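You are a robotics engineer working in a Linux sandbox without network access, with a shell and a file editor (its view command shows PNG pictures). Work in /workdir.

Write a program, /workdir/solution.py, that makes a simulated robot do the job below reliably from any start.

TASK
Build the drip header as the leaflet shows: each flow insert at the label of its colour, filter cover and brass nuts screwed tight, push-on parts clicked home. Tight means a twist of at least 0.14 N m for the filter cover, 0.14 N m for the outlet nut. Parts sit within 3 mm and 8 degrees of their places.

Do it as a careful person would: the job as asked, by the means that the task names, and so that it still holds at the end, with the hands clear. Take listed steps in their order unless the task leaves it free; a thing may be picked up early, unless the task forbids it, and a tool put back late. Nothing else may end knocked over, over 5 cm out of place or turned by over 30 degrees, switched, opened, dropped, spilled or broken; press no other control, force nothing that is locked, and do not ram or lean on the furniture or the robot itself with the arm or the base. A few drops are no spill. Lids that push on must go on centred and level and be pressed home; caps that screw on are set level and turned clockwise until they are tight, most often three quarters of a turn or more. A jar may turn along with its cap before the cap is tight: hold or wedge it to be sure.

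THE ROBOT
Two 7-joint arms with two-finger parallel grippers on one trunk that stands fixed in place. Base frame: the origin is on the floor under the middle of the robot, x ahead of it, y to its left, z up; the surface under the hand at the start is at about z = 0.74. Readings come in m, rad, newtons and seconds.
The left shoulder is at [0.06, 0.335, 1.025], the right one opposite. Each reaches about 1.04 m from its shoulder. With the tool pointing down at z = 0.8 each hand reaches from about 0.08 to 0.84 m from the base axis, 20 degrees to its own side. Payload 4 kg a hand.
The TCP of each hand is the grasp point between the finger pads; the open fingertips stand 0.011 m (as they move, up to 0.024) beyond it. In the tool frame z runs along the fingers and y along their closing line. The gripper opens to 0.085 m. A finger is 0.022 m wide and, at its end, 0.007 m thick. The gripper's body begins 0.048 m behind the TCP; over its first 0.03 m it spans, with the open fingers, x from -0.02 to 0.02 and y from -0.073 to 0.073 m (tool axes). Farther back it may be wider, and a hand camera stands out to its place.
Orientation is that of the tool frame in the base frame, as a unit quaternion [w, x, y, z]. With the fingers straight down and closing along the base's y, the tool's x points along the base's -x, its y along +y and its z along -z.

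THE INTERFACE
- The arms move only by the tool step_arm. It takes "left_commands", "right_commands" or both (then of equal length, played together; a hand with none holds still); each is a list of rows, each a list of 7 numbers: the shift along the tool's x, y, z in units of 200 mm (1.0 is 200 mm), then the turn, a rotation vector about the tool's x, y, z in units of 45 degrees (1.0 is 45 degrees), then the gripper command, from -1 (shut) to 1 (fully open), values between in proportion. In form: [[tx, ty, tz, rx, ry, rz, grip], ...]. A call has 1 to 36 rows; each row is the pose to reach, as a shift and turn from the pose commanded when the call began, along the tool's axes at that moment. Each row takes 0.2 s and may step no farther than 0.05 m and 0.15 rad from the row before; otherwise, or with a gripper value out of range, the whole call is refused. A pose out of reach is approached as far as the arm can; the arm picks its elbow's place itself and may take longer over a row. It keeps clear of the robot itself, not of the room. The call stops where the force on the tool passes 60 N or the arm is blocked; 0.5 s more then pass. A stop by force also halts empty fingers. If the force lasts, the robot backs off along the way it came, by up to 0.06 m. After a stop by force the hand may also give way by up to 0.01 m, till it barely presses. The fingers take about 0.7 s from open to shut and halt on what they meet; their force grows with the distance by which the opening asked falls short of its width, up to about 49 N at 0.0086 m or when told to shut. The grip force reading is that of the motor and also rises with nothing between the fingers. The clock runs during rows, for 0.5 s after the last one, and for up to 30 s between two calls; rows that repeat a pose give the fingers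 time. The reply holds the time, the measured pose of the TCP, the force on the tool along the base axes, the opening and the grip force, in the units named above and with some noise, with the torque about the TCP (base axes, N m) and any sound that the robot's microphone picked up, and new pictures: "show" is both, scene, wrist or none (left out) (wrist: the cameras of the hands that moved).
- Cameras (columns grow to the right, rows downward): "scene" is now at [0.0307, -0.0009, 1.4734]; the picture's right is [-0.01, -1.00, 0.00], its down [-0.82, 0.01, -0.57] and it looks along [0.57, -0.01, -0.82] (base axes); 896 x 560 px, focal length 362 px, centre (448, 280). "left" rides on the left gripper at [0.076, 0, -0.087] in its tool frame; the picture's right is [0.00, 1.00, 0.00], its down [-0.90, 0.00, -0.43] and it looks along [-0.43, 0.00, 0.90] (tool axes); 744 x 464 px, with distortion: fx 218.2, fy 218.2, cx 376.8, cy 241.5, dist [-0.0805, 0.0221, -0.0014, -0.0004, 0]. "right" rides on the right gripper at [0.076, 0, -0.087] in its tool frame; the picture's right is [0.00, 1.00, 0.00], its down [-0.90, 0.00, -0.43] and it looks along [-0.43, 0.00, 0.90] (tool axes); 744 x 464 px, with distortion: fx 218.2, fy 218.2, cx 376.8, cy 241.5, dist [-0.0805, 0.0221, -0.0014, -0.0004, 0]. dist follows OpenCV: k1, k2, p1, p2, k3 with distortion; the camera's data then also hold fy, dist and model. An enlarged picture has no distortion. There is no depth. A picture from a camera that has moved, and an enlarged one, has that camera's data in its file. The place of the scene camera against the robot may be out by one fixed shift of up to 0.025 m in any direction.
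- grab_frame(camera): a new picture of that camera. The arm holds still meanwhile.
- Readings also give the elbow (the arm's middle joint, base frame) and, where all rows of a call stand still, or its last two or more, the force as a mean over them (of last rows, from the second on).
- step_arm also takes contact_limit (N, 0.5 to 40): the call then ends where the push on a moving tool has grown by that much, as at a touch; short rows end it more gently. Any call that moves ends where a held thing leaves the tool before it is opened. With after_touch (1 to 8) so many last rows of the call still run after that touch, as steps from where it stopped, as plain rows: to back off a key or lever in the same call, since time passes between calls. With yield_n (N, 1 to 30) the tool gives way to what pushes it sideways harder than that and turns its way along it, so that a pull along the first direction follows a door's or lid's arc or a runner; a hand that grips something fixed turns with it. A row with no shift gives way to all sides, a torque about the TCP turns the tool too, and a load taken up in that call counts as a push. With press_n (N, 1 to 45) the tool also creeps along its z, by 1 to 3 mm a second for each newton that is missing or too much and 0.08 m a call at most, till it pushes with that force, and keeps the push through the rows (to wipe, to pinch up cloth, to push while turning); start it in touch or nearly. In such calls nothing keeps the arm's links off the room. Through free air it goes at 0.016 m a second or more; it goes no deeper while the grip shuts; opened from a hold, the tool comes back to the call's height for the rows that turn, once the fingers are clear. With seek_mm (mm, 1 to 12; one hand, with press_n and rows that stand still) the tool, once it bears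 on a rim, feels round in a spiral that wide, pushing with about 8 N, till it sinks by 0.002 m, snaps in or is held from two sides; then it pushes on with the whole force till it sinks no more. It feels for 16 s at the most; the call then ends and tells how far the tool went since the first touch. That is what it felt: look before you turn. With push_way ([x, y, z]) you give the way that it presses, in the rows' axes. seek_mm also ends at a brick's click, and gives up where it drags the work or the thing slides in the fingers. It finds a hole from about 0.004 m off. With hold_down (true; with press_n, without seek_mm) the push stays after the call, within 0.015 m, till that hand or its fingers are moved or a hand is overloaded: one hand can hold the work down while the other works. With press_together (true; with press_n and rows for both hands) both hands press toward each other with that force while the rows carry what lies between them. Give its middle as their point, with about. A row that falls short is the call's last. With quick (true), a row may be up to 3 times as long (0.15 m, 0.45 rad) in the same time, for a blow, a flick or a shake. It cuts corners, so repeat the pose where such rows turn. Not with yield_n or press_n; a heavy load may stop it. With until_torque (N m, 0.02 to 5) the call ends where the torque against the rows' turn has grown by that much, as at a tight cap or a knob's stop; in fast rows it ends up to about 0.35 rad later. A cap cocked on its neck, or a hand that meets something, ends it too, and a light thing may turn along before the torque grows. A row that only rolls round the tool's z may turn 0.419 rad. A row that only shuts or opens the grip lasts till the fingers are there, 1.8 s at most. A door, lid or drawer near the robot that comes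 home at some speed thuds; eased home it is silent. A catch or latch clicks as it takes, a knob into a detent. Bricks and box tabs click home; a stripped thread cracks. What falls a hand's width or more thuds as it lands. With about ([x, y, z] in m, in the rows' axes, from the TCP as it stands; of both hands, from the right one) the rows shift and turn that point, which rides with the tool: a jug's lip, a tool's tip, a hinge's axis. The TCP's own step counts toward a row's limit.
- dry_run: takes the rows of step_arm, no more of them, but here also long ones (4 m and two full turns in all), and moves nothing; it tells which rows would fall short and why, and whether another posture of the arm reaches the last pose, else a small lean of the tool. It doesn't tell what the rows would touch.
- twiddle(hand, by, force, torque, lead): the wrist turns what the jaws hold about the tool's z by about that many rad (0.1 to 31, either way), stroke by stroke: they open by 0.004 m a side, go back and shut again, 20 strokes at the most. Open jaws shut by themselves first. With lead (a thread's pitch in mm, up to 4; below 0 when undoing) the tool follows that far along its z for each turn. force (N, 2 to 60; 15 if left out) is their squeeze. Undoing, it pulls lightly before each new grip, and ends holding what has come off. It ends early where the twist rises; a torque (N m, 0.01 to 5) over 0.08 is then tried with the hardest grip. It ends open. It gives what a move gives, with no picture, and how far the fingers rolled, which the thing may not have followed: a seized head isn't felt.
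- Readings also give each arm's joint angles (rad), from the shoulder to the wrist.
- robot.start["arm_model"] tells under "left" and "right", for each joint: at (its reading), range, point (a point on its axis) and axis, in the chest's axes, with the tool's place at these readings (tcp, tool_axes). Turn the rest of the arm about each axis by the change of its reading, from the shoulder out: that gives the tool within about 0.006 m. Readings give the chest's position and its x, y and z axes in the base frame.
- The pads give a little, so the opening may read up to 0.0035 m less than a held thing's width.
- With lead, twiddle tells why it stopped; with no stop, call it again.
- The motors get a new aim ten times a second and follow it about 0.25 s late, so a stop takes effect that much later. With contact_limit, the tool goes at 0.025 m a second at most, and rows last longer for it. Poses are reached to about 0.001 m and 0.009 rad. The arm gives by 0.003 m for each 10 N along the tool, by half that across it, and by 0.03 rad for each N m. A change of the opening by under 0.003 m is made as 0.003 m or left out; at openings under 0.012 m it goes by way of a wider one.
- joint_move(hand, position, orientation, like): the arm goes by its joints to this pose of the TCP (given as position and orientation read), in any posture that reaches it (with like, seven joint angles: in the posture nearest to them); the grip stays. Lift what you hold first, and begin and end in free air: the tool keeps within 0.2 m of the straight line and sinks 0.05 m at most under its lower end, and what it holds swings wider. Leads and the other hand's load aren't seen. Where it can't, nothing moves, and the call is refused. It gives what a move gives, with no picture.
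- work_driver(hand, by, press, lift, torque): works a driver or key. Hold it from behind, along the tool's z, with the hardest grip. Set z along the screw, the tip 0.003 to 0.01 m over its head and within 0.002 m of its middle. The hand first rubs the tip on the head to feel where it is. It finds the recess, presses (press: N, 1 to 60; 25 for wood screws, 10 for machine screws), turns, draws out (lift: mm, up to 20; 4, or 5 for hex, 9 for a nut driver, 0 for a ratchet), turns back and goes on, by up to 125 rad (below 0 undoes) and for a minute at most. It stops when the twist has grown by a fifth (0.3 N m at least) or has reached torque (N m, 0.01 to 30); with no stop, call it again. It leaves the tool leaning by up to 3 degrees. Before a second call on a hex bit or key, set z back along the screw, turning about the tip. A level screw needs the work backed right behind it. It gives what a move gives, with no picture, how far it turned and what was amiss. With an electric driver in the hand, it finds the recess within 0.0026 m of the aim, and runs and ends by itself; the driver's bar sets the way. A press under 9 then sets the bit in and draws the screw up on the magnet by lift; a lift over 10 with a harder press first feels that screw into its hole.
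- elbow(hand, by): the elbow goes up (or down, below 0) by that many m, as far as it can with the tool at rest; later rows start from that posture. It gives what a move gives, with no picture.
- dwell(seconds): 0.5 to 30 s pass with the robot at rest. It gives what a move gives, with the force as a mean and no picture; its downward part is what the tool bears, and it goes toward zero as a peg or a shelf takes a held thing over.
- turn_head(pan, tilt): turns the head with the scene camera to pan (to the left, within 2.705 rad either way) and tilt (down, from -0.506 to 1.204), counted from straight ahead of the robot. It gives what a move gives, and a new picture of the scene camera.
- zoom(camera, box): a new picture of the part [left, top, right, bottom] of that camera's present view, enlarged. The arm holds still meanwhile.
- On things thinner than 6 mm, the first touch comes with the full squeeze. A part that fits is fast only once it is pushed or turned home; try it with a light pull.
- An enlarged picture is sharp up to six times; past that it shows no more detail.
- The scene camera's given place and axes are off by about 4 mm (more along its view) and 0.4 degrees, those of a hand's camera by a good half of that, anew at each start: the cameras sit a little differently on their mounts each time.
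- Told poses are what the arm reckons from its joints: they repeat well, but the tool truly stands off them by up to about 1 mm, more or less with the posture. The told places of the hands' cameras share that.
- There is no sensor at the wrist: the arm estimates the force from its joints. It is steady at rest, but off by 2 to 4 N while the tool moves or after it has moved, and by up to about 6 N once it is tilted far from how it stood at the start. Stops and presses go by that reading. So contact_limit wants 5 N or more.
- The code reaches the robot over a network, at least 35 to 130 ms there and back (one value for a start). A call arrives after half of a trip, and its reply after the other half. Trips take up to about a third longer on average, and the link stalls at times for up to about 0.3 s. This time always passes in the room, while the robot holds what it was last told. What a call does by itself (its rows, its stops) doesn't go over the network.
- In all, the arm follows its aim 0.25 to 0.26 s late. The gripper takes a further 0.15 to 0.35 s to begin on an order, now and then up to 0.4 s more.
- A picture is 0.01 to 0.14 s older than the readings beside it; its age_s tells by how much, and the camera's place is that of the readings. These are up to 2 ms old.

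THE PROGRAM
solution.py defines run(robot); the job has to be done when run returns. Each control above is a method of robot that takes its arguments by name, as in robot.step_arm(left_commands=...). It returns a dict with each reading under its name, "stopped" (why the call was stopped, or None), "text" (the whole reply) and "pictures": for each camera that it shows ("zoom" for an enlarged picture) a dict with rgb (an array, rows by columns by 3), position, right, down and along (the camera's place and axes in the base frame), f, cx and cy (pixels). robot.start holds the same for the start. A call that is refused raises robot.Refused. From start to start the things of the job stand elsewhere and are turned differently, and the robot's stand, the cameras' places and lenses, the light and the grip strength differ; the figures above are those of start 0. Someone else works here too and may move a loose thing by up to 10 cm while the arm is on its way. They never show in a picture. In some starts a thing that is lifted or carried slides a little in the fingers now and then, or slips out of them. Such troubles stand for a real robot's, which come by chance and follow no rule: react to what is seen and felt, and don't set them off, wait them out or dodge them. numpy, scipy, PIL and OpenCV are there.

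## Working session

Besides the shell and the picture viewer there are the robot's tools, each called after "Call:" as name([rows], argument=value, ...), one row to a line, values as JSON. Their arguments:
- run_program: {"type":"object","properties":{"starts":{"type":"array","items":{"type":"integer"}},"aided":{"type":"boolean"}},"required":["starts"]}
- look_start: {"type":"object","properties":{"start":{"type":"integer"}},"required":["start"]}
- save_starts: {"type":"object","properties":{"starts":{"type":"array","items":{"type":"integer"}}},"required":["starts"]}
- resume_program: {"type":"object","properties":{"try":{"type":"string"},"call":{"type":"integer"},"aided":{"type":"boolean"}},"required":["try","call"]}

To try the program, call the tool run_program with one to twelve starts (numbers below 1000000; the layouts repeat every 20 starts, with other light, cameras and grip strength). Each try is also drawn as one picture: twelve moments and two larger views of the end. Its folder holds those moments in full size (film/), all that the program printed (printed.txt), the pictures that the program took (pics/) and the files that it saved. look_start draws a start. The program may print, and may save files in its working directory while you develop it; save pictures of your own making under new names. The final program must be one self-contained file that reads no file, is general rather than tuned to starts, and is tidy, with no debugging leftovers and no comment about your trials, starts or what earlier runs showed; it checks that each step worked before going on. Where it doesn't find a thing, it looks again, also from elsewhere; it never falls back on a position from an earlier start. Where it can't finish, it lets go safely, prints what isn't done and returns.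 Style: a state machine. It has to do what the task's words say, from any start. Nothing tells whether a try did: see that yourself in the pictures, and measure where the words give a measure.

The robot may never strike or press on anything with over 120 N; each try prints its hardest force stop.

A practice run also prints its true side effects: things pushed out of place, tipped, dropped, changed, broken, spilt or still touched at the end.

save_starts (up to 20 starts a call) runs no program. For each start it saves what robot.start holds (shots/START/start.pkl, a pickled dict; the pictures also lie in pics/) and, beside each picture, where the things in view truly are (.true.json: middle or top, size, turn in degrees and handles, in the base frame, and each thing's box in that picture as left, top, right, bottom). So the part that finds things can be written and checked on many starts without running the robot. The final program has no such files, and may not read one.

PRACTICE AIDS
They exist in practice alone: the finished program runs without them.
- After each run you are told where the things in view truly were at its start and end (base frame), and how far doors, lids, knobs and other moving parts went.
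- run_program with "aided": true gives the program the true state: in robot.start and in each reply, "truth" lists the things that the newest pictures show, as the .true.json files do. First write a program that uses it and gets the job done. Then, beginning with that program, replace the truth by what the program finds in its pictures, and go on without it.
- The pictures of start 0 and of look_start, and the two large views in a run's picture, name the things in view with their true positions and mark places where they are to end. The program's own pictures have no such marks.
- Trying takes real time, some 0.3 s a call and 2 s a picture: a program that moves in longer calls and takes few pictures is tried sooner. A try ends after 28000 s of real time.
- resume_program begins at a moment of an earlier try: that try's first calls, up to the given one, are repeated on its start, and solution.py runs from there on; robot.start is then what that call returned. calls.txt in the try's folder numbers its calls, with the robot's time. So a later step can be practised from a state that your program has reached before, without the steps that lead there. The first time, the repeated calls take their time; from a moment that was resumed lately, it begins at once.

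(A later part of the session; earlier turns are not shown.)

```bash
cd /workdir && cat src/c_things.py src/e_world.py
```

```text
# ---------------------------------------------------------------- the things of the job

(MAT, WOOD, DARK, HOLE, DEEP, WHITE, GLASS, GREY, STEEL, BRASS, RED, PURPLE,
 BLUE, YELLOW, GREEN, ORANGE, BLACK) = range(17)
LABEL_COLOURS = {"blue": BLUE, "yellow": YELLOW, "green": GREEN, "orange": ORANGE}
DROP, CLICK, SCREW = "drop in", "click home", "screw tight"


@dataclass(frozen=True, eq=False)
class Kind:
    """A kind of loose thing."""
    name: str
    shape: object
    colour: int                 # the colour by which it is noticed
    joint: str = None
    hold: tuple = None          # the stretch of its height, in mm, that the pads may take
    leans: tuple = (0, 90, 180)  # how far its axis leans in the ways it can rest, the likeliest first
    rough: float = 0.25 * MM    # how far its true outline strays from the shape
    even: bool = False          # its outline is the same end for end
    mark: tuple = None          # a dark middle on one end: is it the top, radii in and beside it (mm)
    spare_hold: tuple = None    # a second stretch for the pads, if the first is out of reach
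    holes: tuple = ()           # where a rack has holes, in mm along it

    @cached_property
    def solids(self):
        mouth = Lathe((0, 6.8, DEEP), (0.1, 6.8, DEEP), (0.1, 0))
        return [Solid(self.shape, spot(0, 0))] + [Solid(mouth, spot(x, 0, self.height / MM), False)
                                                  for x in self.holes]

    @property
    def height(self):
        return self.shape.corners[:, 2].max()

    @property
    def middle(self):
        return self.height / 2.0 * UP

    @property
    def width(self):
        return 2.0 * self.shape.radius


SCREEN = Kind("filter screen", Lathe(
    (0, 0, RED), (0, 10.5, RED), (0.7, 10.8, RED), (16, 10.8, GREY), (50, 10.8, RED),
    (65.3, 10.8, RED), (66, 10.5, RED), (66, 0)), RED, DROP, (20, 66), (0, 90), even=True)
CARTRIDGE = Kind("pressure cartridge", Lathe(
    (0, 0, WHITE), (0, 8.7, WHITE), (0.4, 8.9, WHITE), (4.8, 8.9, DARK), (6.1, 8.9, WHITE),
    (29.4, 8.9, DARK), (30.7, 8.9, WHITE), (35.6, 8.9, WHITE), (36, 8.7, WHITE), (36, 0)),
    WHITE, DROP, (0, 36), (0, 90), even=True)
CAP = Kind("cartridge cap", Lathe(
    (38, 0, DEEP), (38, 14.8, DEEP), (0, 14.8, PURPLE), (0, 17.7, PURPLE), (40.5, 17.7, PURPLE),
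    (42, 16.7, PURPLE), (42, 0)), PURPLE, CLICK, (0, 41), (90, 0, 180), rough=0.4 * MM, even=True,
    mark=(False, 8.0, 16.2))
COVER = Kind("filter cover", Lathe(
    (69, 0, GLASS), (69, 21, GLASS), (0, 21, GLASS), (0, 24.9, DARK), (15.7, 24.9, DARK),
    (15.7, 24.4, GLASS), (72.2, 24.4, GLASS), (72.2, 0)),
    GLASS, SCREW, (16, 72), (90, 0, 180), rough=0.5 * MM)
VENT = Kind("air vent", Lathe(
    (0, 0, WHITE), (0, 5.6, WHITE), (0.8, 6.4, WHITE), (15, 6.4, WHITE), (15, 11, WHITE),
    (37, 11, DARK), (37, 12.9, DARK), (43, 12.9, BLACK), (44.9, 11.4, BLACK), (44.9, 0)),
    WHITE, CLICK, (37, 44), (85, 0, 180), spare_hold=(15, 34))
GAUGE = Kind("pressure gauge", Lathe(
    (0, 0, BRASS), (0, 5, BRASS), (14, 5, BRASS), (14, 9, BRASS), (24, 9, STEEL), (24, 20.8, STEEL),
    (40, 20.8, GREY), (41.2, 19.9, WHITE), (41.2, 0)), WHITE, CLICK, (24, 40), (0, 56, 90, 180))
WHEEL = Kind("handwheel", Lathe(
    (12, 0, HOLE), (12, 4.4, HOLE), (0, 4.4, RED), (0, 13.2, RED), (12.4, 13.2, RED), (17, 11.6, RED),
    (17, 0)), RED, CLICK, (0, 15), rough=0.9 * MM, even=True, mark=(False, 2.0, 8.0))
NUT = Kind("brass nut", Lathe(
    (35, 0, DEEP), (35, 12, DEEP), (0, 12, BRASS), (0, 14.2, BRASS), (36.4, 14.2, BRASS),
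    (38, 13.1, BRASS), (38, 4.1, BRASS), (50, 4.1, BRASS), (56, 2.9, BRASS), (56, 0)),
    BRASS, SCREW, (0, 37), (90, 0), rough=0.4 * MM)
INSERTS = {colour: Kind(f"{name} flow insert", Lathe(
    (0, 0, colour), (0, 6.1, colour), (0.5, 6.3, colour), (31.5, 6.3, colour), (32, 6.1, colour),
    (32, 1.5, DARK), (32, 0)), colour, DROP, (0, 32), even=True, mark=(True, 0.5, 4.0))
    for name, colour in LABEL_COLOURS.items()}
RACKS = (Kind("long rack", Block((-89.5, -20, 0), (89.5, 20, 19.7), WOOD), WOOD, leans=(),
              holes=(-66, -22, 22, 66)),
         Kind("short rack", Block((-55, -25, 0), (55, 25, 21.8), WOOD), WOOD, leans=(), holes=(-32, 32)))
HOLE_DEPTH, SOCKET_DEPTH = 14.0 * MM, 13.0 * MM
THREAD_PITCH, THREAD_TURNS = 2.0 * MM, 3.0
BOARD_TOP = 12.0

# The header, in mm: from the middle of its row of outlets, x runs to the back and y to the left.
OUTLETS_Y = (90, 30, -30, -90)
STEMS_X, MAIN_X = 52, 98
FILTER_Y, CARTRIDGE_Y, GAUGE_Y, VENT_Y = 185, 125, 0, -120
BOARD = Block((-43.7, -149.3, 0), (132, 239.3, BOARD_TOP), WOOD)


def spot(x, y, z=0.0):
    return Frame(MM * np.array([x, y, z], float))


def label_block(colour):
    return Block((-41, -25, BOARD_TOP), (-21, 25, BOARD_TOP + 0.1), colour)


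@lru_cache
def header_solids(labels=()):
    """The bare header on its board, with the labels of these colours."""
    def socket(radius, shoulder, neck, top, bore, colour=DARK, inside=HOLE):
        body = [(shoulder, radius, colour), (shoulder, neck, colour)] if neck < radius else []
        return Lathe((BOARD_TOP, radius, colour), *body, (top, neck, colour), (top, bore, inside),
                     (top - 13, bore, inside), (top - 13, 0))

    outlet, branch = socket(14.4, 43.8, 10.5, 57.1, 7), Lathe((5, 9.7, DARK), (MAIN_X, 9.7))
    valve = Lathe((BOARD_TOP, 13, DARK), (47.8, 13, DARK), (47.8, 4, BRASS), (58.9, 4, BRASS),
                  (59.9, 3, BRASS), (59.9, 0))
    main = Lathe((-140, 0, DARK), (-140, 13.6, DARK), (215, 13.6, BRASS), (215, 16.7, BRASS),
                 (236.3, 16.7, BRASS), (236.3, 0))
    solids = [Solid(BOARD, spot(0, 0)),
              Solid(Block((-12, 120, BOARD_TOP), (24, 220, BOARD_TOP + 0.1), WHITE), spot(0, 0)),
              Solid(main, Frame.along(spot(MAIN_X, 0, 30).p, heading(90.0))),
              Solid(socket(24.9, 51.9, 19, 64.9, 11.4), spot(MAIN_X, FILTER_Y)),
              Solid(socket(17.9, 49.8, 13.5, 63.1, 9.4), spot(MAIN_X, CARTRIDGE_Y)),
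              Solid(socket(10.9, 0, 10.9, 63.2, 5.4, BRASS, DEEP), spot(MAIN_X, GAUGE_Y)),
              Solid(socket(11.9, 0, 11.9, 63.2, 6.9), spot(MAIN_X, VENT_Y))]
    for y in OUTLETS_Y:
        solids += [Solid(outlet, spot(0, y)), Solid(valve, spot(STEMS_X, y)),
                   Solid(branch, Frame.along(spot(0, y, 28.2).p, heading(0.0)))]
    solids += [Solid(Block((-17, -4.5, BOARD_TOP), (17, 4.5, 48), GREY), spot(MAIN_X, y), False)
               for y in (155, 60, -60)]
    return solids + [Solid(label_block(colour), spot(0, y)) for y, colour in zip(OUTLETS_Y, labels)]


@dataclass(eq=False)
class Seat:
    """Where a part belongs: the place of its foot on the header."""
    kind: Kind
    foot: Frame
    done: bool = False
    fast: bool = False          # its part has clicked home or been turned tight


def leaflet_steps(labels):
    """The seats in the leaflet's order, given the labels' colours from the left."""
    return [Seat(SCREEN, spot(MAIN_X, FILTER_Y, 52)), Seat(CARTRIDGE, spot(MAIN_X, CARTRIDGE_Y, 50)),
            Seat(CAP, spot(MAIN_X, CARTRIDGE_Y, 50)), Seat(COVER, spot(MAIN_X, FILTER_Y, 52)),
            Seat(VENT, spot(MAIN_X, VENT_Y, 49)), Seat(GAUGE, spot(MAIN_X, GAUGE_Y, 49)),
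            *(Seat(WHEEL, spot(STEMS_X, y, 47.8)) for y in OUTLETS_Y),
            *(Seat(INSERTS[colour], spot(0, y, 44)) for y, colour in zip(OUTLETS_Y, labels)),
            *(Seat(NUT, spot(0, y, 44)) for y in OUTLETS_Y)]


@dataclass(eq=False)
class Thing:
    """A loose thing where it was last seen."""
    kind: Kind
    frame: Frame
    sure: bool = True           # no other way of lying would have looked the same
    seen_in: object = None      # the view that it was found in

    @property
    def solid(self):
        return Solid(self.kind.shape, self.frame)

    @property
    def solids(self):
        return [solid.carried(self.frame) for solid in self.kind.solids]

    @property
    def middle(self):
        return self.frame.to_base(self.kind.middle)

    @property
    def lean(self):
        return angle(self.frame.z, UP)

    def turn_over(self):
        self.frame = self.frame.turned(np.pi * self.frame.axes[:, 0], self.middle)


def resting(kind, xy, yaw, lean, floor):
    """The frame of a thing that rests on this floor with its middle over xy."""
    frame = Frame.along(np.zeros(3), leaning(yaw, lean)) if lean else Frame.level(np.zeros(3), yaw)
    foot = np.array([*xy[:2], 0.0]) - frame.to_base(kind.middle) * [1.0, 1.0, 0.0]
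    return frame.shifted(foot).raised(floor - underside(kind, frame))


def underside(kind, frame):
    """The height of the thing's lowest point."""
    if not kind.leans:
        return frame.p[2]
    return frame.p[2] + np.min(kind.shape.s * frame.z[2] - kind.shape.r * norm(frame.z[:2]))


# ---------------------------------------------------------------- finding things

class Evidence:
    """What a picture shows that the known solids and the bare mat do not explain."""

    def __init__(self, view, known, mat=None):
        self.view, self.shades = view, shade(view.rgb)
        self.depth, self.expected = view.draw(known)
        hand_depth = view.draw(view.hand)[0]
        self.open = cv2.dilate(np.isfinite(hand_depth).astype(np.uint8), np.ones((3, 3))) == 0
        if mat is not None:
            self.open &= view.inside(mat)
        self.base = np.zeros(self.depth.shape, np.float32)
        self._expect(np.s_[:, :])

    def _expect(self, window):
        expected = np.maximum(self.expected[window], MAT)
        for colour in np.unique(expected):
            here = expected == colour
            self.base[window][here] = np.maximum(likeness(self.shades[window][here], colour), ANY_COLOUR)

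    def add(self, solids):
        """Counts the solids among the known ones."""
        window = self.view.window(solids[0].corners)
        if self.depth[window].size:
            depth, colour = self.view.cut(window).draw(solids)
            front = depth < self.depth[window]
            self.depth[window][front], self.expected[window][front] = depth[front], colour[front]
            self._expect(window)

    def gain(self, colour, window):
        """For each pixel, from -1 to 1: how much better this colour explains it."""
        own, base = np.maximum(likeness(self.shades[window], colour), ANY_COLOUR), self.base[window]
        gain = np.tanh((own - base) / 3.0) - 0.4 * np.exp(ANY_COLOUR - np.maximum(own, base))
        return (gain * self.open[window]).astype(np.float32)

    def support(self, solids):
        """The area (m2) that speaks for the solids, and that area as a share of what shows of them."""
        window = self.view.window(solids[0].corners)
        if not self.depth[window].size:
            return 0.0, 0.0
        depth, colours = self.view.cut(window).draw(solids)
        seen = (depth < self.depth[window] + 2.0 * MM) & self.open[window]
        total = sum(self.gain(colour, window)[seen & (colours == colour)].sum()
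                    for colour in np.unique(colours[seen & (colours >= 0)]))
        area = total / self.view.scale(solids[0].ball[0]) ** 2
        return area, total / max(np.sum(seen & (colours >= 0)), 0.6 * np.sum(colours >= 0), 1)

    def hides(self, solid):
        """Whether known solids or the hand hide most of this solid."""
        window = self.view.window(solid.corners)
        if not self.depth[window].size:
            return True
        depth, colours = self.view.outline(solid, window)
        return np.sum((depth < self.depth[window]) & self.open[window]) < 0.5 * np.sum(colours >= 0)

    def strange(self, point, radius):
        """The unexplained area (m2) round a point on the mat."""
        window = self.view.window(point + radius * circle(8))
        if not self.depth[window].size:
            return 0.0
        odd = (self.base[window] < -1.0) & self.open[window] & (self.expected[window] < 0)
        odd = cv2.morphologyEx(odd.astype(np.uint8), cv2.MORPH_OPEN, np.ones((7, 7)))
        return odd.sum() / self.view.scale(point) ** 2

    def patches(self, colour, least):
        """The unexplained patches of a colour with this area (m2) or more: (area, pixels)."""
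        odd = self.open & (self.base < 0.5)
        mask = np.zeros(odd.shape, np.uint8)
        mask[odd] = likeness(self.shades[odd], colour) > np.maximum(self.base[odd] + 2.0, -1.5)
        mask = cv2.morphologyEx(mask, cv2.MORPH_CLOSE, np.ones((2, 2)))
        mask = cv2.morphologyEx(mask, cv2.MORPH_OPEN, np.ones((4, 4)))
        _, labels, stats, middles = cv2.connectedComponentsWithStats(mask)
        areas = stats[:, 4] / self.view.scale(self.view.on_level(middles, TABLE_Z + 0.02)) ** 2
        found = []
        for k in np.flatnonzero(areas[1:] >= least) + 1:
            left, top, width, height = stats[k, :4]
            rows, columns = np.nonzero(labels[top:top + height, left:left + width] == k)
            found.append((areas[k], np.column_stack([columns + left, rows + top]).astype(float)))
        return sorted(found, key=lambda patch: -patch[0])

    def slide(self, bodies, reach):
        """For each body (a list of solids): the best shift in the picture, with its score."""
        corners = np.vstack([solid.corners for body in bodies for solid in body])
        reach = int(reach * self.view.scale(corners.mean(axis=0))) + 1
        window = self.view.window(corners)
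        rows, columns = window
        if not self.depth[window].size:
            return [(-np.inf, np.zeros(2))] * len(bodies)
        wide = self.view.window(corners, reach)
        margins = ((reach - rows.start + wide[0].start, reach + rows.stop - wide[0].stop),
                   (reach - columns.start + wide[1].start, reach + columns.stop - wide[1].stop))
        gains, results, patch = {}, [], self.view.cut(window)
        for body in bodies:
            colours, scores = patch.draw(body)[1], np.zeros((2 * reach + 1,) * 2, np.float32)
            for colour in np.unique(colours[colours >= 0]):
                if colour not in gains:
                    gains[colour] = np.pad(self.gain(colour, wide), margins)
                scores += cv2.matchTemplate(gains[colour], (colours == colour).astype(np.float32),
                                            cv2.TM_CCORR)
            _, best, _, place = cv2.minMaxLoc(scores)
            results.append((best, np.array(place) - float(reach)))
        return results


def solids_of(things):
    return [solid for thing in things for solid in thing.solids]


def thing_freedom(thing):
    """The ways in which a resting thing may be off its guessed place."""
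    shifts = [(4 * MM, 0, 0), (0, 4 * MM, 0)]
    if not thing.kind.leans:
        return freedom(shifts, [0.1 * UP])
    if thing.lean < 1.0 or thing.lean > 179.0:
        return freedom([*shifts, 0.3 * MM * UP])
    return freedom([*shifts, 0.7 * MM * UP], [0.15 * UP, 0.04 * unit(np.cross(UP, thing.frame.z))])


def trace_thing(thing, views, others, span=3.0 * MM, twists=None):
    """Fits the thing to the edges in the views; gives the share of its edges that was found."""
< truncated lines 310-357 >
...whose turn it is."""
        return next((seat for seat in self.seats if not seat.done), None)

    def place(self, seat):
        return self.header @ seat.foot

    def body(self):
        """The header with the parts that are on it, in its own frame."""
        return header_solids(self.labels) + [Solid(seat.kind.shape, seat.foot, False)
                                             for seat in self.seats if seat.done]

    def fixed(self):
        return [solid.carried(self.header) for solid in self.body()] + self.leaflet

    def solids(self, without=None):
        return self.fixed() + solids_of(thing for thing in self.things if thing is not without)

    def loose(self, kind):
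        return [thing for thing in self.things if thing.kind is kind]

    def seated(self, thing):
        """Whether the thing stands in or on the seat whose turn it is, if not yet fast."""
        if not self.seat or thing.kind is not self.seat.kind:
            return False
        offset = thing.frame.p - self.place(self.seat).p
        return thing.lean < 10.0 and norm(offset[:2]) < 3.0 * MM and abs(offset[2]) < 0.01

    def entry(self, seat):
        """How far above its seat a part is clear of the socket and of what stands in it."""
        return max([SOCKET_DEPTH, *(other.kind.height for other in self.seats
                                    if other.done and norm(other.foot.p - seat.foot.p) < MM)])

    def wanted(self):
        """How many things of each kind lie loose."""
        return Counter([*RACKS, *(seat.kind for seat in self.seats if not seat.done)])

    def hidden(self, thing, eye, hand=()):
        """The share of a part that other solids hide from an eye."""
        runs = thing.frame.to_base(thing.kind.shape.skin[::3]) - eye
        free = cast([*self.solids(without=thing), *hand], eye, unit(runs))[0]
        return np.mean(free < thing.solid.cast(eye, unit(runs))[0].clip(max=norm(runs)) - MM)

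    def on_mat(self, point, margin=0.0):
        return within(self.mat, point) > margin

    def floor(self, point, things):
        """The height of the mat, board or rack under this point."""
        probe = np.array([[*point[:2], TABLE_Z + 0.006]])
        for solid in [Solid(BOARD, self.header), *(thing.solid for thing in things if thing.kind in RACKS)]:
            if solid.shape.gap(solid.frame.to_local(probe))[0] < 0.0:
                return TABLE_Z + solid.shape.high[2]
        return TABLE_Z

    # ------------------------------------------------------------ the header and its surroundings

    def find_header(self, view, guess=None):
        """Finds the header in a view, near the guess or else at the largest patch of wood."""
        start = guess.p if guess else view.on_level(view.size / 2.0, TABLE_Z)
        evidence, body = Evidence(view.coarse(start, 3.0 * MM), []), header_solids(self.labels)
        if guess:
            frames = [guess]
        else:
            middles = [evidence.view.on_level(pixels.mean(axis=0), TABLE_Z)
                       for _, pixels in evidence.patches(WOOD, 0.01)[:3]]
            frames = [Frame.level(middle, yaw) @ spot(-30, -60) for middle in middles
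                      for yaw in range(-40, 41, 8)]
        if not frames:
            raise Trouble("the header was not seen")
        results = [evidence.slide([[solid.carried(frame) for solid in body]], 0.05 if guess else 0.16)[0]
                   for frame in frames]
        best = int(np.argmax([score for score, _ in results]))
        pixel = evidence.view.project(frames[best].p) + results[best][1]
        frame = Frame(evidence.view.on_level(pixel, TABLE_Z), frames[best].axes)
        twists = freedom(np.diag([0.01, 0.01, 0.02]), [0.1 * UP])
        for span in (12.0 * MM, 4.0 * MM):
            frame, found = fit(body, frame, twists, [view], span=span, spacing=3.0 * MM)
        if found < 0.4:
            raise Trouble("the header was not recognised")
        return frame

    def read_labels(self, view):
        """Notes which colour lies before which outlet."""
        face = MM * np.stack(np.meshgrid(np.linspace(-39, -23, 9), np.linspace(-23, 23, 24),
                                         [BOARD_TOP]), axis=-1).reshape(1, -1, 3)
        shares_of = []
        for y in OUTLETS_Y:
            shades = shade(view.sample(view.project((self.header @ spot(0, y)).to_base(face))))
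            shares_of.append({colour: np.mean(likeness(shades, colour) > -1.5)
                              for colour in LABEL_COLOURS.values()})
        labels = max(itertools.permutations(LABEL_COLOURS.values()),
                     key=lambda order: sum(share[colour] for share, colour in zip(shares_of, order)))
        if sorted(share[colour] for share, colour in zip(shares_of, labels))[1] < 0.15:
            raise Trouble("the labels could not be read")
        self.labels, self.seats = labels, leaflet_steps(labels)

    def find_surroundings(self, view):
        """Finds the mat's outline and puts a leaning wall where the leaflet stands."""
        self.leaflet = []
        evidence = Evidence(view.coarse(self.header.p, 2.5 * MM), self.fixed())
        green = cv2.morphologyEx(((evidence.expected < 0) & (evidence.base > 1.0)).astype(np.uint8),
                                 cv2.MORPH_OPEN, np.ones((7, 7)))
        _, labels, stats, _ = cv2.connectedComponentsWithStats(green)
        pixels = np.argwhere(labels == 1 + np.argmax(stats[1:, 4]))[:, ::-1].astype(float)
        points = self.header.to_local(evidence.view.on_level(pixels, TABLE_Z))

        def border(axis, sign):
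            strips = np.round(points[:, 1 - axis] / 0.03)
            ends = [np.max(sign * points[strips == strip, axis]) for strip in np.unique(strips)]
            return sign * (np.percentile(ends, 60) - 0.015)

        self.mat = self.header.to_base(np.array([[border(0, x), border(1, y), 0.0]
                                                 for x, y in ((-1, -1), (1, -1), (1, 1), (-1, 1))]))
        sheets = [evidence.view.on_level(pixels, TABLE_Z) for _, pixels in evidence.patches(WHITE, 0.003)]
        sheets = [points for points in sheets if self.header.to_local(points)[:, 0].min() > 0.1
                  and self.on_mat(points[np.argmin(points[:, 0])])]
        if sheets:
            points = np.vstack(sheets)

            def along_edge(yaw):
                ahead = points @ heading(yaw)
                return np.sum(ahead < ahead.min() + 0.012)

            frame = Frame.level(np.zeros(3), max(range(-40, 41, 2), key=along_edge))
            local = frame.to_local(points) / MM
            front = local[local[:, 0] < local[:, 0].min() + 80.0]
            wall = Block((0, front[:, 1].min() - 10, 0), (60, front[:, 1].max() + 10, 320), WHITE)
            foot = frame @ spot(front[:, 0].min() - 6.0, 0, TABLE_Z / MM)
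            self.leaflet = [Solid(wall, foot.turned(math.radians(20.0) * foot.axes[:, 1], foot.p), False)]

    # ------------------------------------------------------------ the loose things

    def _guesses(self, evidence, kind, pixels, things):
        """The likeliest ways, unlike each other, for a thing of this kind to explain a patch."""
        view, middle = evidence.view, pixels.mean(axis=0)
        ways = [(yaw, 0) for yaw in range(0, 180, 6)] if kind in RACKS else [
            (yaw, lean) for lean in kind.leans for yaw in (range(0, 360, 20) if lean % 180 else [0])]
        heights = [resting(kind, UP, *way, TABLE_Z).to_base(kind.middle)[2] for way in ways]
        frames = [resting(kind, view.on_level(middle, height), *way, TABLE_Z)
                  for way, height in zip(ways, heights)]
        results = evidence.slide([[Solid(kind.shape, frame)] for frame in frames],
                                 0.03 if kind in RACKS else kind.height / 2.0 + 0.006)
        scores = np.array([score for score, _ in results])
        chosen, guesses = [], []
        for k in np.argsort(-scores):
            if scores[k] > 0.7 * scores.max() and all(angle(frames[k].z, frames[j].z) > 40 for j in chosen):
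                chosen.append(k)
        for k in chosen[:4]:
            centre = frames[k].to_base(kind.middle)
            pixel = view.project(centre) + results[k][1]
            floors = {TABLE_Z, self.floor(view.on_level(pixel, centre[2] + 0.016), things)}
            for floor in [TABLE_Z] if kind in RACKS else floors:
                point = view.on_level(pixel, centre[2] + floor - TABLE_Z)
                guesses.append(Thing(kind, resting(kind, point, *ways[k], floor)))
        for rack in things if kind.leans and kind.shape.drums[0][2] < 7.0 * MM else ():
            for x in rack.kind.holes:
                peg = Thing(kind, Frame((rack.frame @ spot(x, 0)).raised(rack.kind.height - HOLE_DEPTH).p))
                if norm(view.project(peg.middle) - middle) < 0.02 * view.scale(peg.middle):
                    guesses.append(peg)
        return guesses

    def _plausibility(self, thing, things):
        """How readily a thing comes to rest like this."""
        bearers = [Solid(BOARD, self.header), *(other.solid for other in things if other.kind in RACKS)]
        if thing.kind in RACKS:
            return 1.0
        lowest, skin = underside(thing.kind, thing.frame), thing.frame.to_base(thing.kind.shape.skin)
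        pegged = thing.lean < 1.0 and TABLE_Z + 0.004 < lowest < TABLE_Z + 0.01
        odds = 1.0 if abs(thing.lean - thing.kind.leans[0]) < 25.0 else 0.86
        if not pegged and clearance(skin, bearers + self.fixed()) < -3.0 * MM:
            odds *= 0.7
        return odds * (0.9 if lowest > TABLE_Z + 0.01 else 1.0)

    def _best_of(self, guesses, view, evidence, things):
        """Fits rival guesses of one kind to the view; gives the best with its score."""
        others, rated = self.fixed() + solids_of(things), []
        for guess in guesses:
            found = trace_thing(guess, [view], others)
            area, share = evidence.support(guess.solids)
            if share > 0.3:
                rated.append((area * (0.4 + found) * self._plausibility(guess, things), guess))
        if not rated:
            return 0.0, None
        score, best = max(rated, key=lambda entry: entry[0])
        best.sure = all(rival < 0.9 * score or angle(other.frame.z, best.frame.z) < 30.0
                        or (best.kind.even and angle(other.frame.z, best.frame.z) > 150.0)
                        for rival, other in rated)
        if best.kind.mark and not tell_ends(best, view, others):
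            best.sure = False
        return score, best

    def _cases(self, view, evidence, kinds, things, earlier):
        """For each patch and kind of its colour: the best thing that explains it, with its score."""
        cases = []
        for colour in sorted({kind.colour for kind in kinds}):
            for area, pixels in evidence.patches(colour, 40.0 * MM * MM):
                rivals = []
                for kind in kinds:
                    face = 0.004 if kind in RACKS else kind.width * min(kind.width, kind.height)
                    if kind.colour == colour and 0.2 * face < area < 12.0 * face:
                        guesses = self._guesses(evidence, kind, pixels, things) + [
                            replace(thing) for thing in earlier if thing.kind is kind and
                            norm(pixels - evidence.view.project(thing.middle)).min() < 30.0]
                        rivals += [(evidence.support(guess.solids)[0], guess) for guess in guesses]
                most = max([area for area, _ in rivals], default=0.0)
                for kind in kinds:
                    guesses = [guess for area, guess in rivals if guess.kind is kind and area > 0.5 * abs(most)]
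                    cases.append(self._best_of(guesses, view, evidence, things))
        for thing in earlier:
            score, same = self._best_of([replace(thing)] * (thing.kind in kinds), view, evidence, things)
            if same:
                same.sure = same.sure and bool(thing.sure or thing.kind.mark)
                cases.append((0.97 * score, same))
        return sorted([case for case in cases if case[1]], key=lambda case: -case[0])

    def _well_shown(self, thing, view):
        """Whether a part is near the camera, in the picture and not much hidden."""
        return (thing.kind not in RACKS and norm(thing.middle - view.eye.p) < 0.26
                and view.shows(view.project(thing.frame.to_base(thing.kind.shape.skin)), 4.0).mean() > 0.9
                and self.hidden(thing, view.eye.p, view.hand) < 0.65)

    def on_seat(self, view, place):
        """The part whose turn it is, if a close view shows it standing at or a little above this place."""
        thing = Thing(self.seat.kind, place, seen_in=view)
        others = self.fixed() + solids_of(other for other in self.things if not self.seated(other))
        found = trace_thing(thing, [view], others, 7.0 * MM, freedom([5.0 * MM * UP]))
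        share = Evidence(view.coarse(thing.middle, 1.0 * MM), others).support(thing.solids)[1]
        return thing if found + share > (-0.25 if thing.kind.colour == GLASS else 0.4) else None

    def clear_seat(self):
        """Forgets a part that was taken to stand on the seat."""
        self.things = [thing for thing in self.things if not self.seated(thing)]

    def update(self, view, afresh=False):
        """Brings the things that the view shows up to date; gives the evidence that is left."""
        if self.seat and self._well_shown(Thing(self.seat.kind, self.place(self.seat)), view):
            self.clear_seat()
            self.things += filter(None, [self.on_seat(view, self.place(self.seat))])
        earlier = [thing for thing in self.things
                   if not self.seated(thing) and (afresh or self._well_shown(thing, view))]
        things = [thing for thing in self.things if thing not in earlier]
        evidence = Evidence(view.coarse(view.on_level(view.size / 2.0, TABLE_Z), 1.0 * MM),
                            self.fixed() + solids_of(things), self.mat)

        def missing():
            return self.wanted() - Counter(thing.kind for thing in things)

        for racks in (True, False, False):
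            kinds, count = [kind for kind in missing() if (kind in RACKS) == racks], len(things)
            for _, thing in self._cases(view, evidence, kinds, things, earlier):
                if missing()[thing.kind] and evidence.support(thing.solids)[1] > 0.3:
                    thing.seen_in = view
                    keep_ends(thing, earlier)
                    things.append(thing)
                    evidence.add(thing.solids)
            if not racks and len(things) == count:
                break
        for thing in earlier:
            if missing()[thing.kind] and evidence.hides(thing.solid) and not any(
                    norm(other.middle - thing.middle) < 0.012 for other in things):
                things.append(thing)
        self.things = things
        return evidence
```

```bash
cd /workdir && cat dev/hooks.py; ls runs | tail -30; for s in 8 5 14 18 13; do echo == $s; grep -n '!!' runs/018_start$s/log.txt; done
```

```text
# dev only: logging round the real program
import pickle,time,io,traceback,sys,os,json
np.set_printoptions(precision=2,suppress=True,linewidth=200)
KINDS={k.name:k for k in [SCREEN,CARTRIDGE,CAP,COVER,VENT,GAUGE,WHEEL,NUT,*INSERTS.values(),*RACKS]}
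class Pk(pickle.Pickler):
    def persistent_id(s,o):
        if isinstance(o,Kind): return ('kind',o.name)
        if isinstance(o,Link): return ('link',)
        if isinstance(o,np.ndarray) and o.ndim==3 and o.shape[2]==3 and o.shape[0]>100 and o.dtype!=np.float64:
            return ('img',cv2.imencode('.png',np.clip(o*0.8+.5,0,255).astype(np.uint8))[1].tobytes())
        if type(o).__name__ in CLASSES and not isinstance(o,type): return None
        if isinstance(o,type) and o.__name__ in CLASSES: return ('cls',o.__name__)
CLASSES=['Frame','Lathe','Block','Solid','Seat','Thing','Camera','View','World','Arm','Carry','Job','State']
class Up(pickle.Unpickler):
    link=None
    def persistent_load(s,p):
        if p[0]=='kind': return KINDS[p[1]]
        if p[0]=='link': return s.link
        if p[0]=='cls': return globals()[p[1]]
        return cv2.imdecode(np.frombuffer(p[1],np.uint8),1).astype(np.float32)/np.float32(0.8)
def dump(o,f):
    with open(f,'wb') as h: Pk(h).dump(o)
def undump(f,link=None):
    u=Up(open(f,'rb'));u.link=link;return u.load()
def light(job):
    import copy
    keep=[(t,t.seen_in) for t in job.world.things+([job.carry.thing] if job.carry else [])+([job.thing] if job.thing else [])]
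    for t,v in keep:
        if v is not job.view: t.seen_in=None
    return keep
N=[0];CALLS=[0];TRUTH=[None];JOB=[None]
def desc(a,P):
    return f"({P.p[0]:.3f},{P.p[1]:.3f},{P.p[2]:.3f}) q{np.degrees(a._polar(P)[6]):.0f} t{np.degrees(np.arctan2(P.axes[2,0],-P.axes[2,2])):.0f} r{angle(P.axes[:,1],UP)-90:.0f} s{a.most_strain([P]):.2f}"
import builtins
def say(*a):
    with open('log.txt','a') as h: builtins.print(f"[{CALLS[0]} {JOB[0].link.last['t']:.0f}s]",*a,file=h)
def print(*a,**k):
    say('!!',*a);builtins.print(*[str(x)[:110] for x in a],flush=True)
def install(job):
    JOB[0]=job
    call=Link.call
    def logged(self,control,**k):
        CALLS[0]+=1;r=call(self,control,**k)
        if r.get('truth'): TRUTH[0]=r['truth']
        if r.get('heard'): say('  heard',r['heard'])
        if 'out of reach' in r.get('text','') : say('  REACH',r['text'][-400:])
        return r
    Link.call=logged
    def save(tag,*o):
        N[0]+=1;keep=light(job);dump((job.world,TRUTH[0],*o),f'd{N[0]:03d}_{tag}.pkl');return N[0]
    def note(self,tag,*w):
        if tag=='held':
            v,t,s,f,slid,fits=w;T=self.carry.arm.pose;n=save('held',v,replace(t,seen_in=None),replace(s,seen_in=None),T,self.carry.arm.width)
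            say(f'  held #{n}',(s.frame.p-t.frame.p)@np.column_stack([np.cross(T.axes[:,1],t.frame.z),T.axes[:,1],t.frame.z])/MM,'%.1fdeg f%.2f w%.1f'%(np.degrees(np.cross(t.frame.z,s.frame.z)@T.axes[:,1]),f,self.carry.arm.width/MM),'SLID? %s'%[(round(a,2),(b.middle-t.middle)/MM) for a,b in fits] if slid else '')
        elif tag=='inspect':
            v,t,p,f=w;n=save('insp',v,replace(t,seen_in=None),p);say(f'  inspect #{n} dz %.1f f%.2f'%((t.frame.p[2]-p.p[2])/MM,f))
        else: say(' ',tag,*[round(float(x),2) if isinstance(x,(float,np.floating)) else x for x in w])
    Job.note=note
    upd=World.update
    def update(self,view,afresh=False):
        n=save('upd',view,afresh);old=list(self.things);t0=time.time();e=upd(self,view,afresh)
        lost=[t.kind.name for t in old if all(norm(t.middle-u.middle)>.012 or u.kind is not t.kind for u in self.things)]
        new=[f'{t.kind.name}{(t.middle/MM).round()}l{t.lean:.0f}' for t in self.things if all(norm(t.middle-u.middle)>.012 or u.kind is not t.kind for u in old)]
        miss=self.wanted()-Counter(t.kind for t in self.things)
        say(f'  update #{n}',len(old),'->',len(self.things),*(['lost',lost] if lost else []),*(['new',new] if new and old else []),*(['missing',[k.name for k in miss]] if miss else []))
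        return e
    World.update=update
    for st in State:
        def wrap_(name,f):
            def g(self):
                if name in('plan','grasp','insert','recover','screw','press','review'):
                    light(self);dump((self,name),f's{CALLS[0]:04d}_{name}.pkl')
                if name not in('plan','look','bring','release','insert','inspect','press','screw','grasp','set_down'): say(name.upper())
                if name=='grasp':
                    c=self.carry;say('GRASP',c.thing.kind.name,c.arm.name,'lean %.0f'%c.thing.lean,'' if c.thing.sure else 'UNSURE','looks',self.looks,desc(c.arm,c.take),'->',desc(c.arm,c.put),'seat' if c.seat else 'mat',c.stroke or '')
                return f(self)
            return g
        setattr(Job,st.name.lower(),wrap_(st.name.lower(),getattr(Job,st.name.lower())))
def run(robot):
    t0=time.time()
    if OPT.get('resume'):
        link=Link(robot);link.robot=type('R',(),{'__getattr__':lambda s,k:getattr(robot,k)})()
        link.robot.start=pickle.load(open(os.path.dirname(OPT['resume'])+'/start.pkl','rb'));CALLS[0]=int(os.path.basename(OPT['resume'])[1:5])
        job,name=undump(OPT['resume'],link)
        first=getattr(State,name.upper());Job.set_up=lambda self:first
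    else: job=Job(robot)
    pickle.dump(job.link.robot.start,open('start.pkl','wb'))
    if OPT.get('exp'): exec(open(OPT['exp']).read(),globals())
    install(job)
    if OPT.get('until'):
        plan=Job.plan
        Job.plan=lambda self: State.FINISH if sum(s.done for s in self.world.seats)>=OPT['until'] else plan(self)
    try: job.run()
    except Exception: say(traceback.format_exc());print('CRASH',traceback.format_exc()[-100:])
    print('END real %.0f cpu %.0f'%(time.time()-t0,time.process_time()),'troubles',sum(job.tries.values()))
015_start0
015_start1
015_start2
015_start3
015_start4
015_start5
016_start1
016_start3
017_start1
017_start10
017_start11
017_start4
017_start6
017_start7
017_start8
017_start9
018_start0
018_start12
018_start13
018_start14
018_start15
018_start16
018_start17
018_start18
018_start2
018_start3
018_start5
018_start8
019_start12
020_start12
== 8
91:[387 738s] !! GRASP: the handwheel is not in the fingers as it should be
285:[1062 2024s] !! INSPECT: the header is not where it was
290:[1070 2043s] !! INSPECT: the header is not where it was
295:[1079 2064s] !! INSPECT: the header is not where it was
300:[1088 2084s] !! INSPECT: the header is not where it was
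305:[1097 2105s] !! INSPECT: the header is not where it was
310:[1106 2126s] !! INSPECT: the header is not where it was
317:[1117 2148s] !! INSPECT: the header is not where it was
322:[1126 2169s] !! INSPECT: the header is not where it was
325:[1129 2179s] !! Not done: pressure gauge (click home).
326:[1129 2179s] !! END real 1560 cpu 170 troubles 9
== 5
39:[183 343s] !! GRASP: the filter cover is not in the fingers as it should be
280:[1009 1969s] !! The drip header is built.
281:[1009 1969s] !! END real 1498 cpu 159 troubles 1
== 14
259:[947 1800s] !! INSPECT: the pressure gauge is not at its place
270:[961 1835s] !! The drip header is built.
271:[961 1835s] !! END real 1330 cpu 112 troubles 1
== 18
28:[128 252s] !! INSERT: the cartridge cap did not go into its socket
291:[1076 2101s] !! The drip header is built.
292:[1076 2101s] !! END real 1568 cpu 162 troubles 1
== 13
38:[176 318s] !! BRING: the part slipped out of the left hand
278:[992 1883s] !! The drip header is built.
279:[992 1883s] !! END real 1421 cpu 146 troubles 1
```

```bash
cd /workdir && sed -n 262,300p runs/018_start8/log.txt; echo; sed -n 80,104p runs/018_start8/log.txt; echo ==5;  sed -n 30,56p runs/018_start5/log.txt; echo ==14; sed -n 240,270p runs/018_start14/log.txt; echo ==18; sed -n 14,50p runs/018_start18/log.txt
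```

```text
[1040 1978s]   stroke 899.82 150.01 None [-0.09, -0.22, -0.03] [-1.1, 0.0, 3.7] 1.2
[1041 1981s]   stroke 899.82 191.95 stopped in row 7 (ri [-0.2, -0.14, -0.19] [-0.4, 1.6, 1.8] 0.8
[1046 1991s]   stroke 1091.77 13.23 stopped in row 4 (ri [-0.04, -0.26, -0.09] [0.4, 0.7, -0.4] -0.2
[1051 1998s]   seat [0.14 0.13 0.06] 0.59
[1051 1998s]   inspect #84 dz -0.3 f1.00
[1051 1998s] REVIEW
[1056 2005s]   review cartridge cap 0.89
[1056 2005s]   review filter cover -0.27
[1056 2005s]   review air vent 0.71
[1056 2005s]   review pressure gauge -0.07
[1056 2005s]   review handwheel 0.71
[1056 2005s]   review handwheel 0.71
[1056 2005s]   review handwheel 0.67
[1056 2005s]   review handwheel 0.66
[1056 2005s]   review brass nut 0.85
[1056 2005s]   review brass nut 0.82
[1056 2005s]   review brass nut 0.83
[1056 2005s]   review brass nut 0.86
[1058 2014s]   seat [ 0.07  0.26 -0.01] 0.5
[1058 2014s]   inspect #85 dz 2.7 f1.00
[1060 2020s]   seat [-0.54 -0.22 -0.01] 0.57
[1060 2020s]   inspect #86 dz -0.1 f1.00
[1062 2024s]   seat [-0.27  0.29  0.01] 0.24
[1062 2024s] !! INSPECT: the header is not where it was
[1062 2024s] RECOVER
[1064 2032s] SURVEY
[1068 2032s]   update #87 3 -> 3
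[1070 2043s]   seat [0.05 0.48 0.07] 0.26
[1070 2043s] !! INSPECT: the header is not where it was
[1070 2043s] RECOVER
[1073 2053s] SURVEY
[1077 2053s]   update #88 3 -> 3
[1079 2064s]   seat [-0.19  0.06  0.08] 0.25
[1079 2064s] !! INSPECT: the header is not where it was
[1079 2064s] RECOVER
[1082 2074s] SURVEY
[1086 2074s]   update #89 3 -> 3
[1088 2084s]   seat [-0.35  0.27  0.06] 0.27
[1088 2084s] !! INSPECT: the header is not where it was

[338 660s] GRASP pressure gauge right lean 0  looks 1 (0.474,0.130,0.785) q288 t20 r0 s0.73 -> (0.766,-0.019,0.834) q188 t20 r0 s0.61 seat 
[355 683s]   held #29 [-1.82  0.79 -0.  ] 0.2deg f0.59 w40.8 
[355 683s]   seat [-0.29  0.3  -0.05] 0.8
[360 690s]   touch True 1.73
[369 700s]   top [-0.04 -0.1   0.13] 20.0
[370 703s]   heard snap
[370 703s]   press 25.0 [-0.34 -0.2  -1.17] ['snap']
[374 710s]   seat [-0.41  0.4  -0.12] 0.74
[374 710s]   inspect #30 dz -0.2 f1.00
[377 726s]   update #31 14 -> 14
[377 726s] GRASP handwheel left lean 0  looks 1 (0.530,-0.128,0.770) q142 t10 r0 s0.78 -> (0.722,0.074,0.818) q205 t10 r0 s0.47 seat 
[387 738s] !! GRASP: the handwheel is not in the fingers as it should be
[387 738s] RECOVER
[391 750s] SURVEY
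[395 750s]   update #32 14 -> 14 lost ['handwheel'] new ['handwheel[494. -90. 748.]l0']
[397 762s]   update #33 14 -> 14
[397 762s] GRASP handwheel left lean 0  looks 1 (0.492,-0.086,0.770) q159 t10 r0 s0.85 -> (0.722,0.074,0.818) q205 t10 r0 s0.47 seat 
[412 781s]   held #34 [0.02 0.46 0.  ] -1.9deg f0.95 w26.9 
[412 781s]   seat [-0.25 -0.04 -0.39] 0.77
[417 788s]   touch True 1.68
[426 799s]   top [ 0.18 -0.28 -0.4 ] 10.0
[427 801s]   heard snap
[427 801s]   press 25.0 [ 0.48 -0.08 -1.8 ] ['snap']
[431 810s]   seat [ 0.18  0.02 -0.11] 0.59
[431 810s]   inspect #35 dz 0.3 f1.00
==5
[142 254s]   press 25.0 [-0.15 -0.2  -1.47] ['snap']
[146 261s]   seat [-0.47  0.53 -0.06] 0.55
[146 261s]   inspect #13 dz -0.1 f1.00
[148 272s]   update #14 17 -> 17
[148 272s] GRASP filter cover left lean 90  looks 1 (0.396,0.441,0.776) q174 t-20 r0 s0.59 -> (0.499,-0.029,0.778) q176 t-20 r0 s0.76 mat 
[162 297s]   held #15 [0.11 0.48 0.  ] -0.3deg f0.79 w48.8 
[167 303s]   down -1.1
[172 324s]   update #16 17 -> 17
[172 324s] GRASP filter cover right lean 92  looks 1 (0.497,-0.028,0.777) q48 t37 r0 s1.00 -> (0.409,-0.079,0.785) q154 t-55 r0 s0.62 mat 
[183 343s] !! GRASP: the filter cover is not in the fingers as it should be
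[183 343s] RECOVER
[190 351s]   down 22.73
[193 360s] SURVEY
[197 360s]   update #17 17 -> 17
[199 378s]   update #18 17 -> 17 lost ['filter cover'] new ['filter cover[440. -95. 765.]l92']
[199 378s] GRASP filter cover right lean 92  looks 1 (0.431,-0.077,0.777) q48 t37 r-9 s1.00 -> (0.516,-0.026,0.795) q140 t-55 r0 s0.72 mat 
[211 401s]   held #19 [0.34 1.15 0.01] -1.6deg f0.61 w47.6 
[216 407s]   down 0.44
[221 425s]   update #20 17 -> 17
[221 425s] GRASP filter cover left lean 0  looks 1 (0.509,-0.013,0.813) q143 t0 r0 s0.71 -> (0.723,0.219,0.865) q295 t0 r0 s0.79 seat 240.0
[239 452s]   held #21 [-1.54 -0.96  0.03] 2.2deg f0.69 w48.8 
[239 452s]   seat [-0.8   0.85  0.  ] 0.73
[244 457s]   held #22 [ 0.32 -0.66  0.  ] -0.8deg f0.61 w48.8 
[244 457s]   seat [-0.91  0.76 -0.05] 0.66
[249 463s]   touch True 6.07
[250 467s]   stroke 0.0 149.77 None [0.18, 0.07, 0.11] [5.9, 0.1, 0.3] 5.28
[251 470s]   stroke 0.0 240.03 None [-0.05, -0.21, -0.06] [3.6, -0.3, 2.5] 4.77
==14
[936 1775s] REVIEW
[941 1781s]   review cartridge cap 0.88
[941 1781s]   review filter cover -0.19
[941 1781s]   review air vent 0.79
[941 1781s]   review pressure gauge -0.07
[941 1781s]   review handwheel 0.73
[941 1781s]   review handwheel 0.71
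[941 1781s]   review handwheel 0.7
[941 1781s]   review handwheel 0.72
[941 1781s]   review brass nut 0.87
[941 1781s]   review brass nut 0.85
[941 1781s]   review brass nut 0.87
[941 1781s]   review brass nut 0.88
[943 1790s]   seat [-0.03  1.08 -0.01] 0.44
[943 1790s]   inspect #72 dz -0.4 f1.00
[945 1797s]   seat [-0.77 -0.19  0.09] 0.48
[945 1797s]   inspect #73 dz -0.1 f0.00
[947 1800s]   seat [-0.75 -0.12  0.09] 0.47
[947 1800s]   inspect #74 dz -0.1 f0.00
[947 1800s] !! INSPECT: the pressure gauge is not at its place
[947 1800s] RECOVER
[949 1808s] SURVEY
[953 1808s]   update #75 2 -> 2 missing ['pressure gauge']
[953 1808s] SEARCH
[955 1817s]   update #76 2 -> 2 missing ['pressure gauge']
[957 1820s]   update #77 2 -> 3 new ['pressure gauge[721. -65. 810.]l0']
[959 1826s]   seat [-0.67 -0.51  0.07] 0.48
[959 1826s]   inspect #78 dz -0.4 f1.00
[959 1826s] REVIEW
[961 1835s] FINISH
[961 1835s] !! The drip header is built.
==18
[85 163s]   seat [ 0.2  -0.37  0.05] 0.71
[90 169s]   touch True -0.2
[94 175s]   seat [ 0.11 -0.39 -0.08] 0.66
[94 175s]   inspect #7 dz -1.3 f1.00
[97 189s]   update #8 18 -> 18
[99 196s]   update #9 18 -> 18
[99 196s] GRASP cartridge cap left lean 91  looks 2 (0.740,0.320,0.771) q311 t46 r-9 s0.93 -> (0.715,0.098,0.805) q111 t-45 r0 s0.71 seat 
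[116 225s]   held #10 [ 1.13 -0.09  1.82] -2.8deg f0.40 w35.7 SLID? [(np.float64(0.35), array([ 1.47,  3.12, -0.01])), (np.float64(0.4), array([0.15, 0.05, 1.79]))]
[116 225s]   seat [-0.03 -0.35 -0.03] 0.84
[121 230s]   held #11 [-0.7  -0.17  0.  ] -0.3deg f0.32 w33.6 
[121 230s]   seat [ 0.2  -0.24 -0.07] 0.82
[126 235s]   touch True 17.45
[127 250s]   seek 17.34  [0.0006, 0.0089, 0.0]
chest
[128 252s] !! INSERT: the cartridge cap did not go into its socket
[128 252s] RECOVER
[136 270s]   down -0.22
[139 280s] SURVEY
[143 280s]   update #12 18 -> 18 lost ['cartridge cap'] new ['cartridge cap[732. 294. 758.]l93']
[145 297s]   update #13 18 -> 18
[145 297s] GRASP cartridge cap left lean 89  looks 1 (0.730,0.282,0.770) q260 t-1 r0 s0.50 -> (0.441,-0.166,0.770) q188 t0 r0 s0.96 mat 
[159 321s]   held #14 [-1.03  0.08  0.01] 1.6deg f0.46 w36.1 
[161 324s]   down 0.09
[167 342s]   update #15 18 -> 18
[170 352s]   update #16 18 -> 18
[170 352s] GRASP cartridge cap right lean 91  looks 2 (0.464,-0.188,0.771) q151 t-36 r-0 s0.48 -> (0.722,0.095,0.831) q284 t55 r0 s0.82 seat 
[187 378s]   held #17 [-0.45  0.58  0.  ] -0.2deg f0.93 w36.1 
[187 378s]   seat [ 0.32  0.28 -0.01] 0.8
[192 382s]   held #18 [ 0.13 -0.26  0.  ] 0.2deg f0.93 w36.1 
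[192 382s]   seat [ 0.03 -0.1  -0.22] 0.69
[197 388s]   touch True 0.95
[206 402s]   top [0.07 0.29 0.7 ] 20.0
[207 405s]   heard snap
[207 405s]   press 25.0 [-0.13  0.59 -0.5 ] ['snap']
[211 413s]   seat [0.17 0.37 0.02] 0.68
[211 413s]   inspect #19 dz -0.0 f1.00
[214 430s]   update #20 17 -> 17
```

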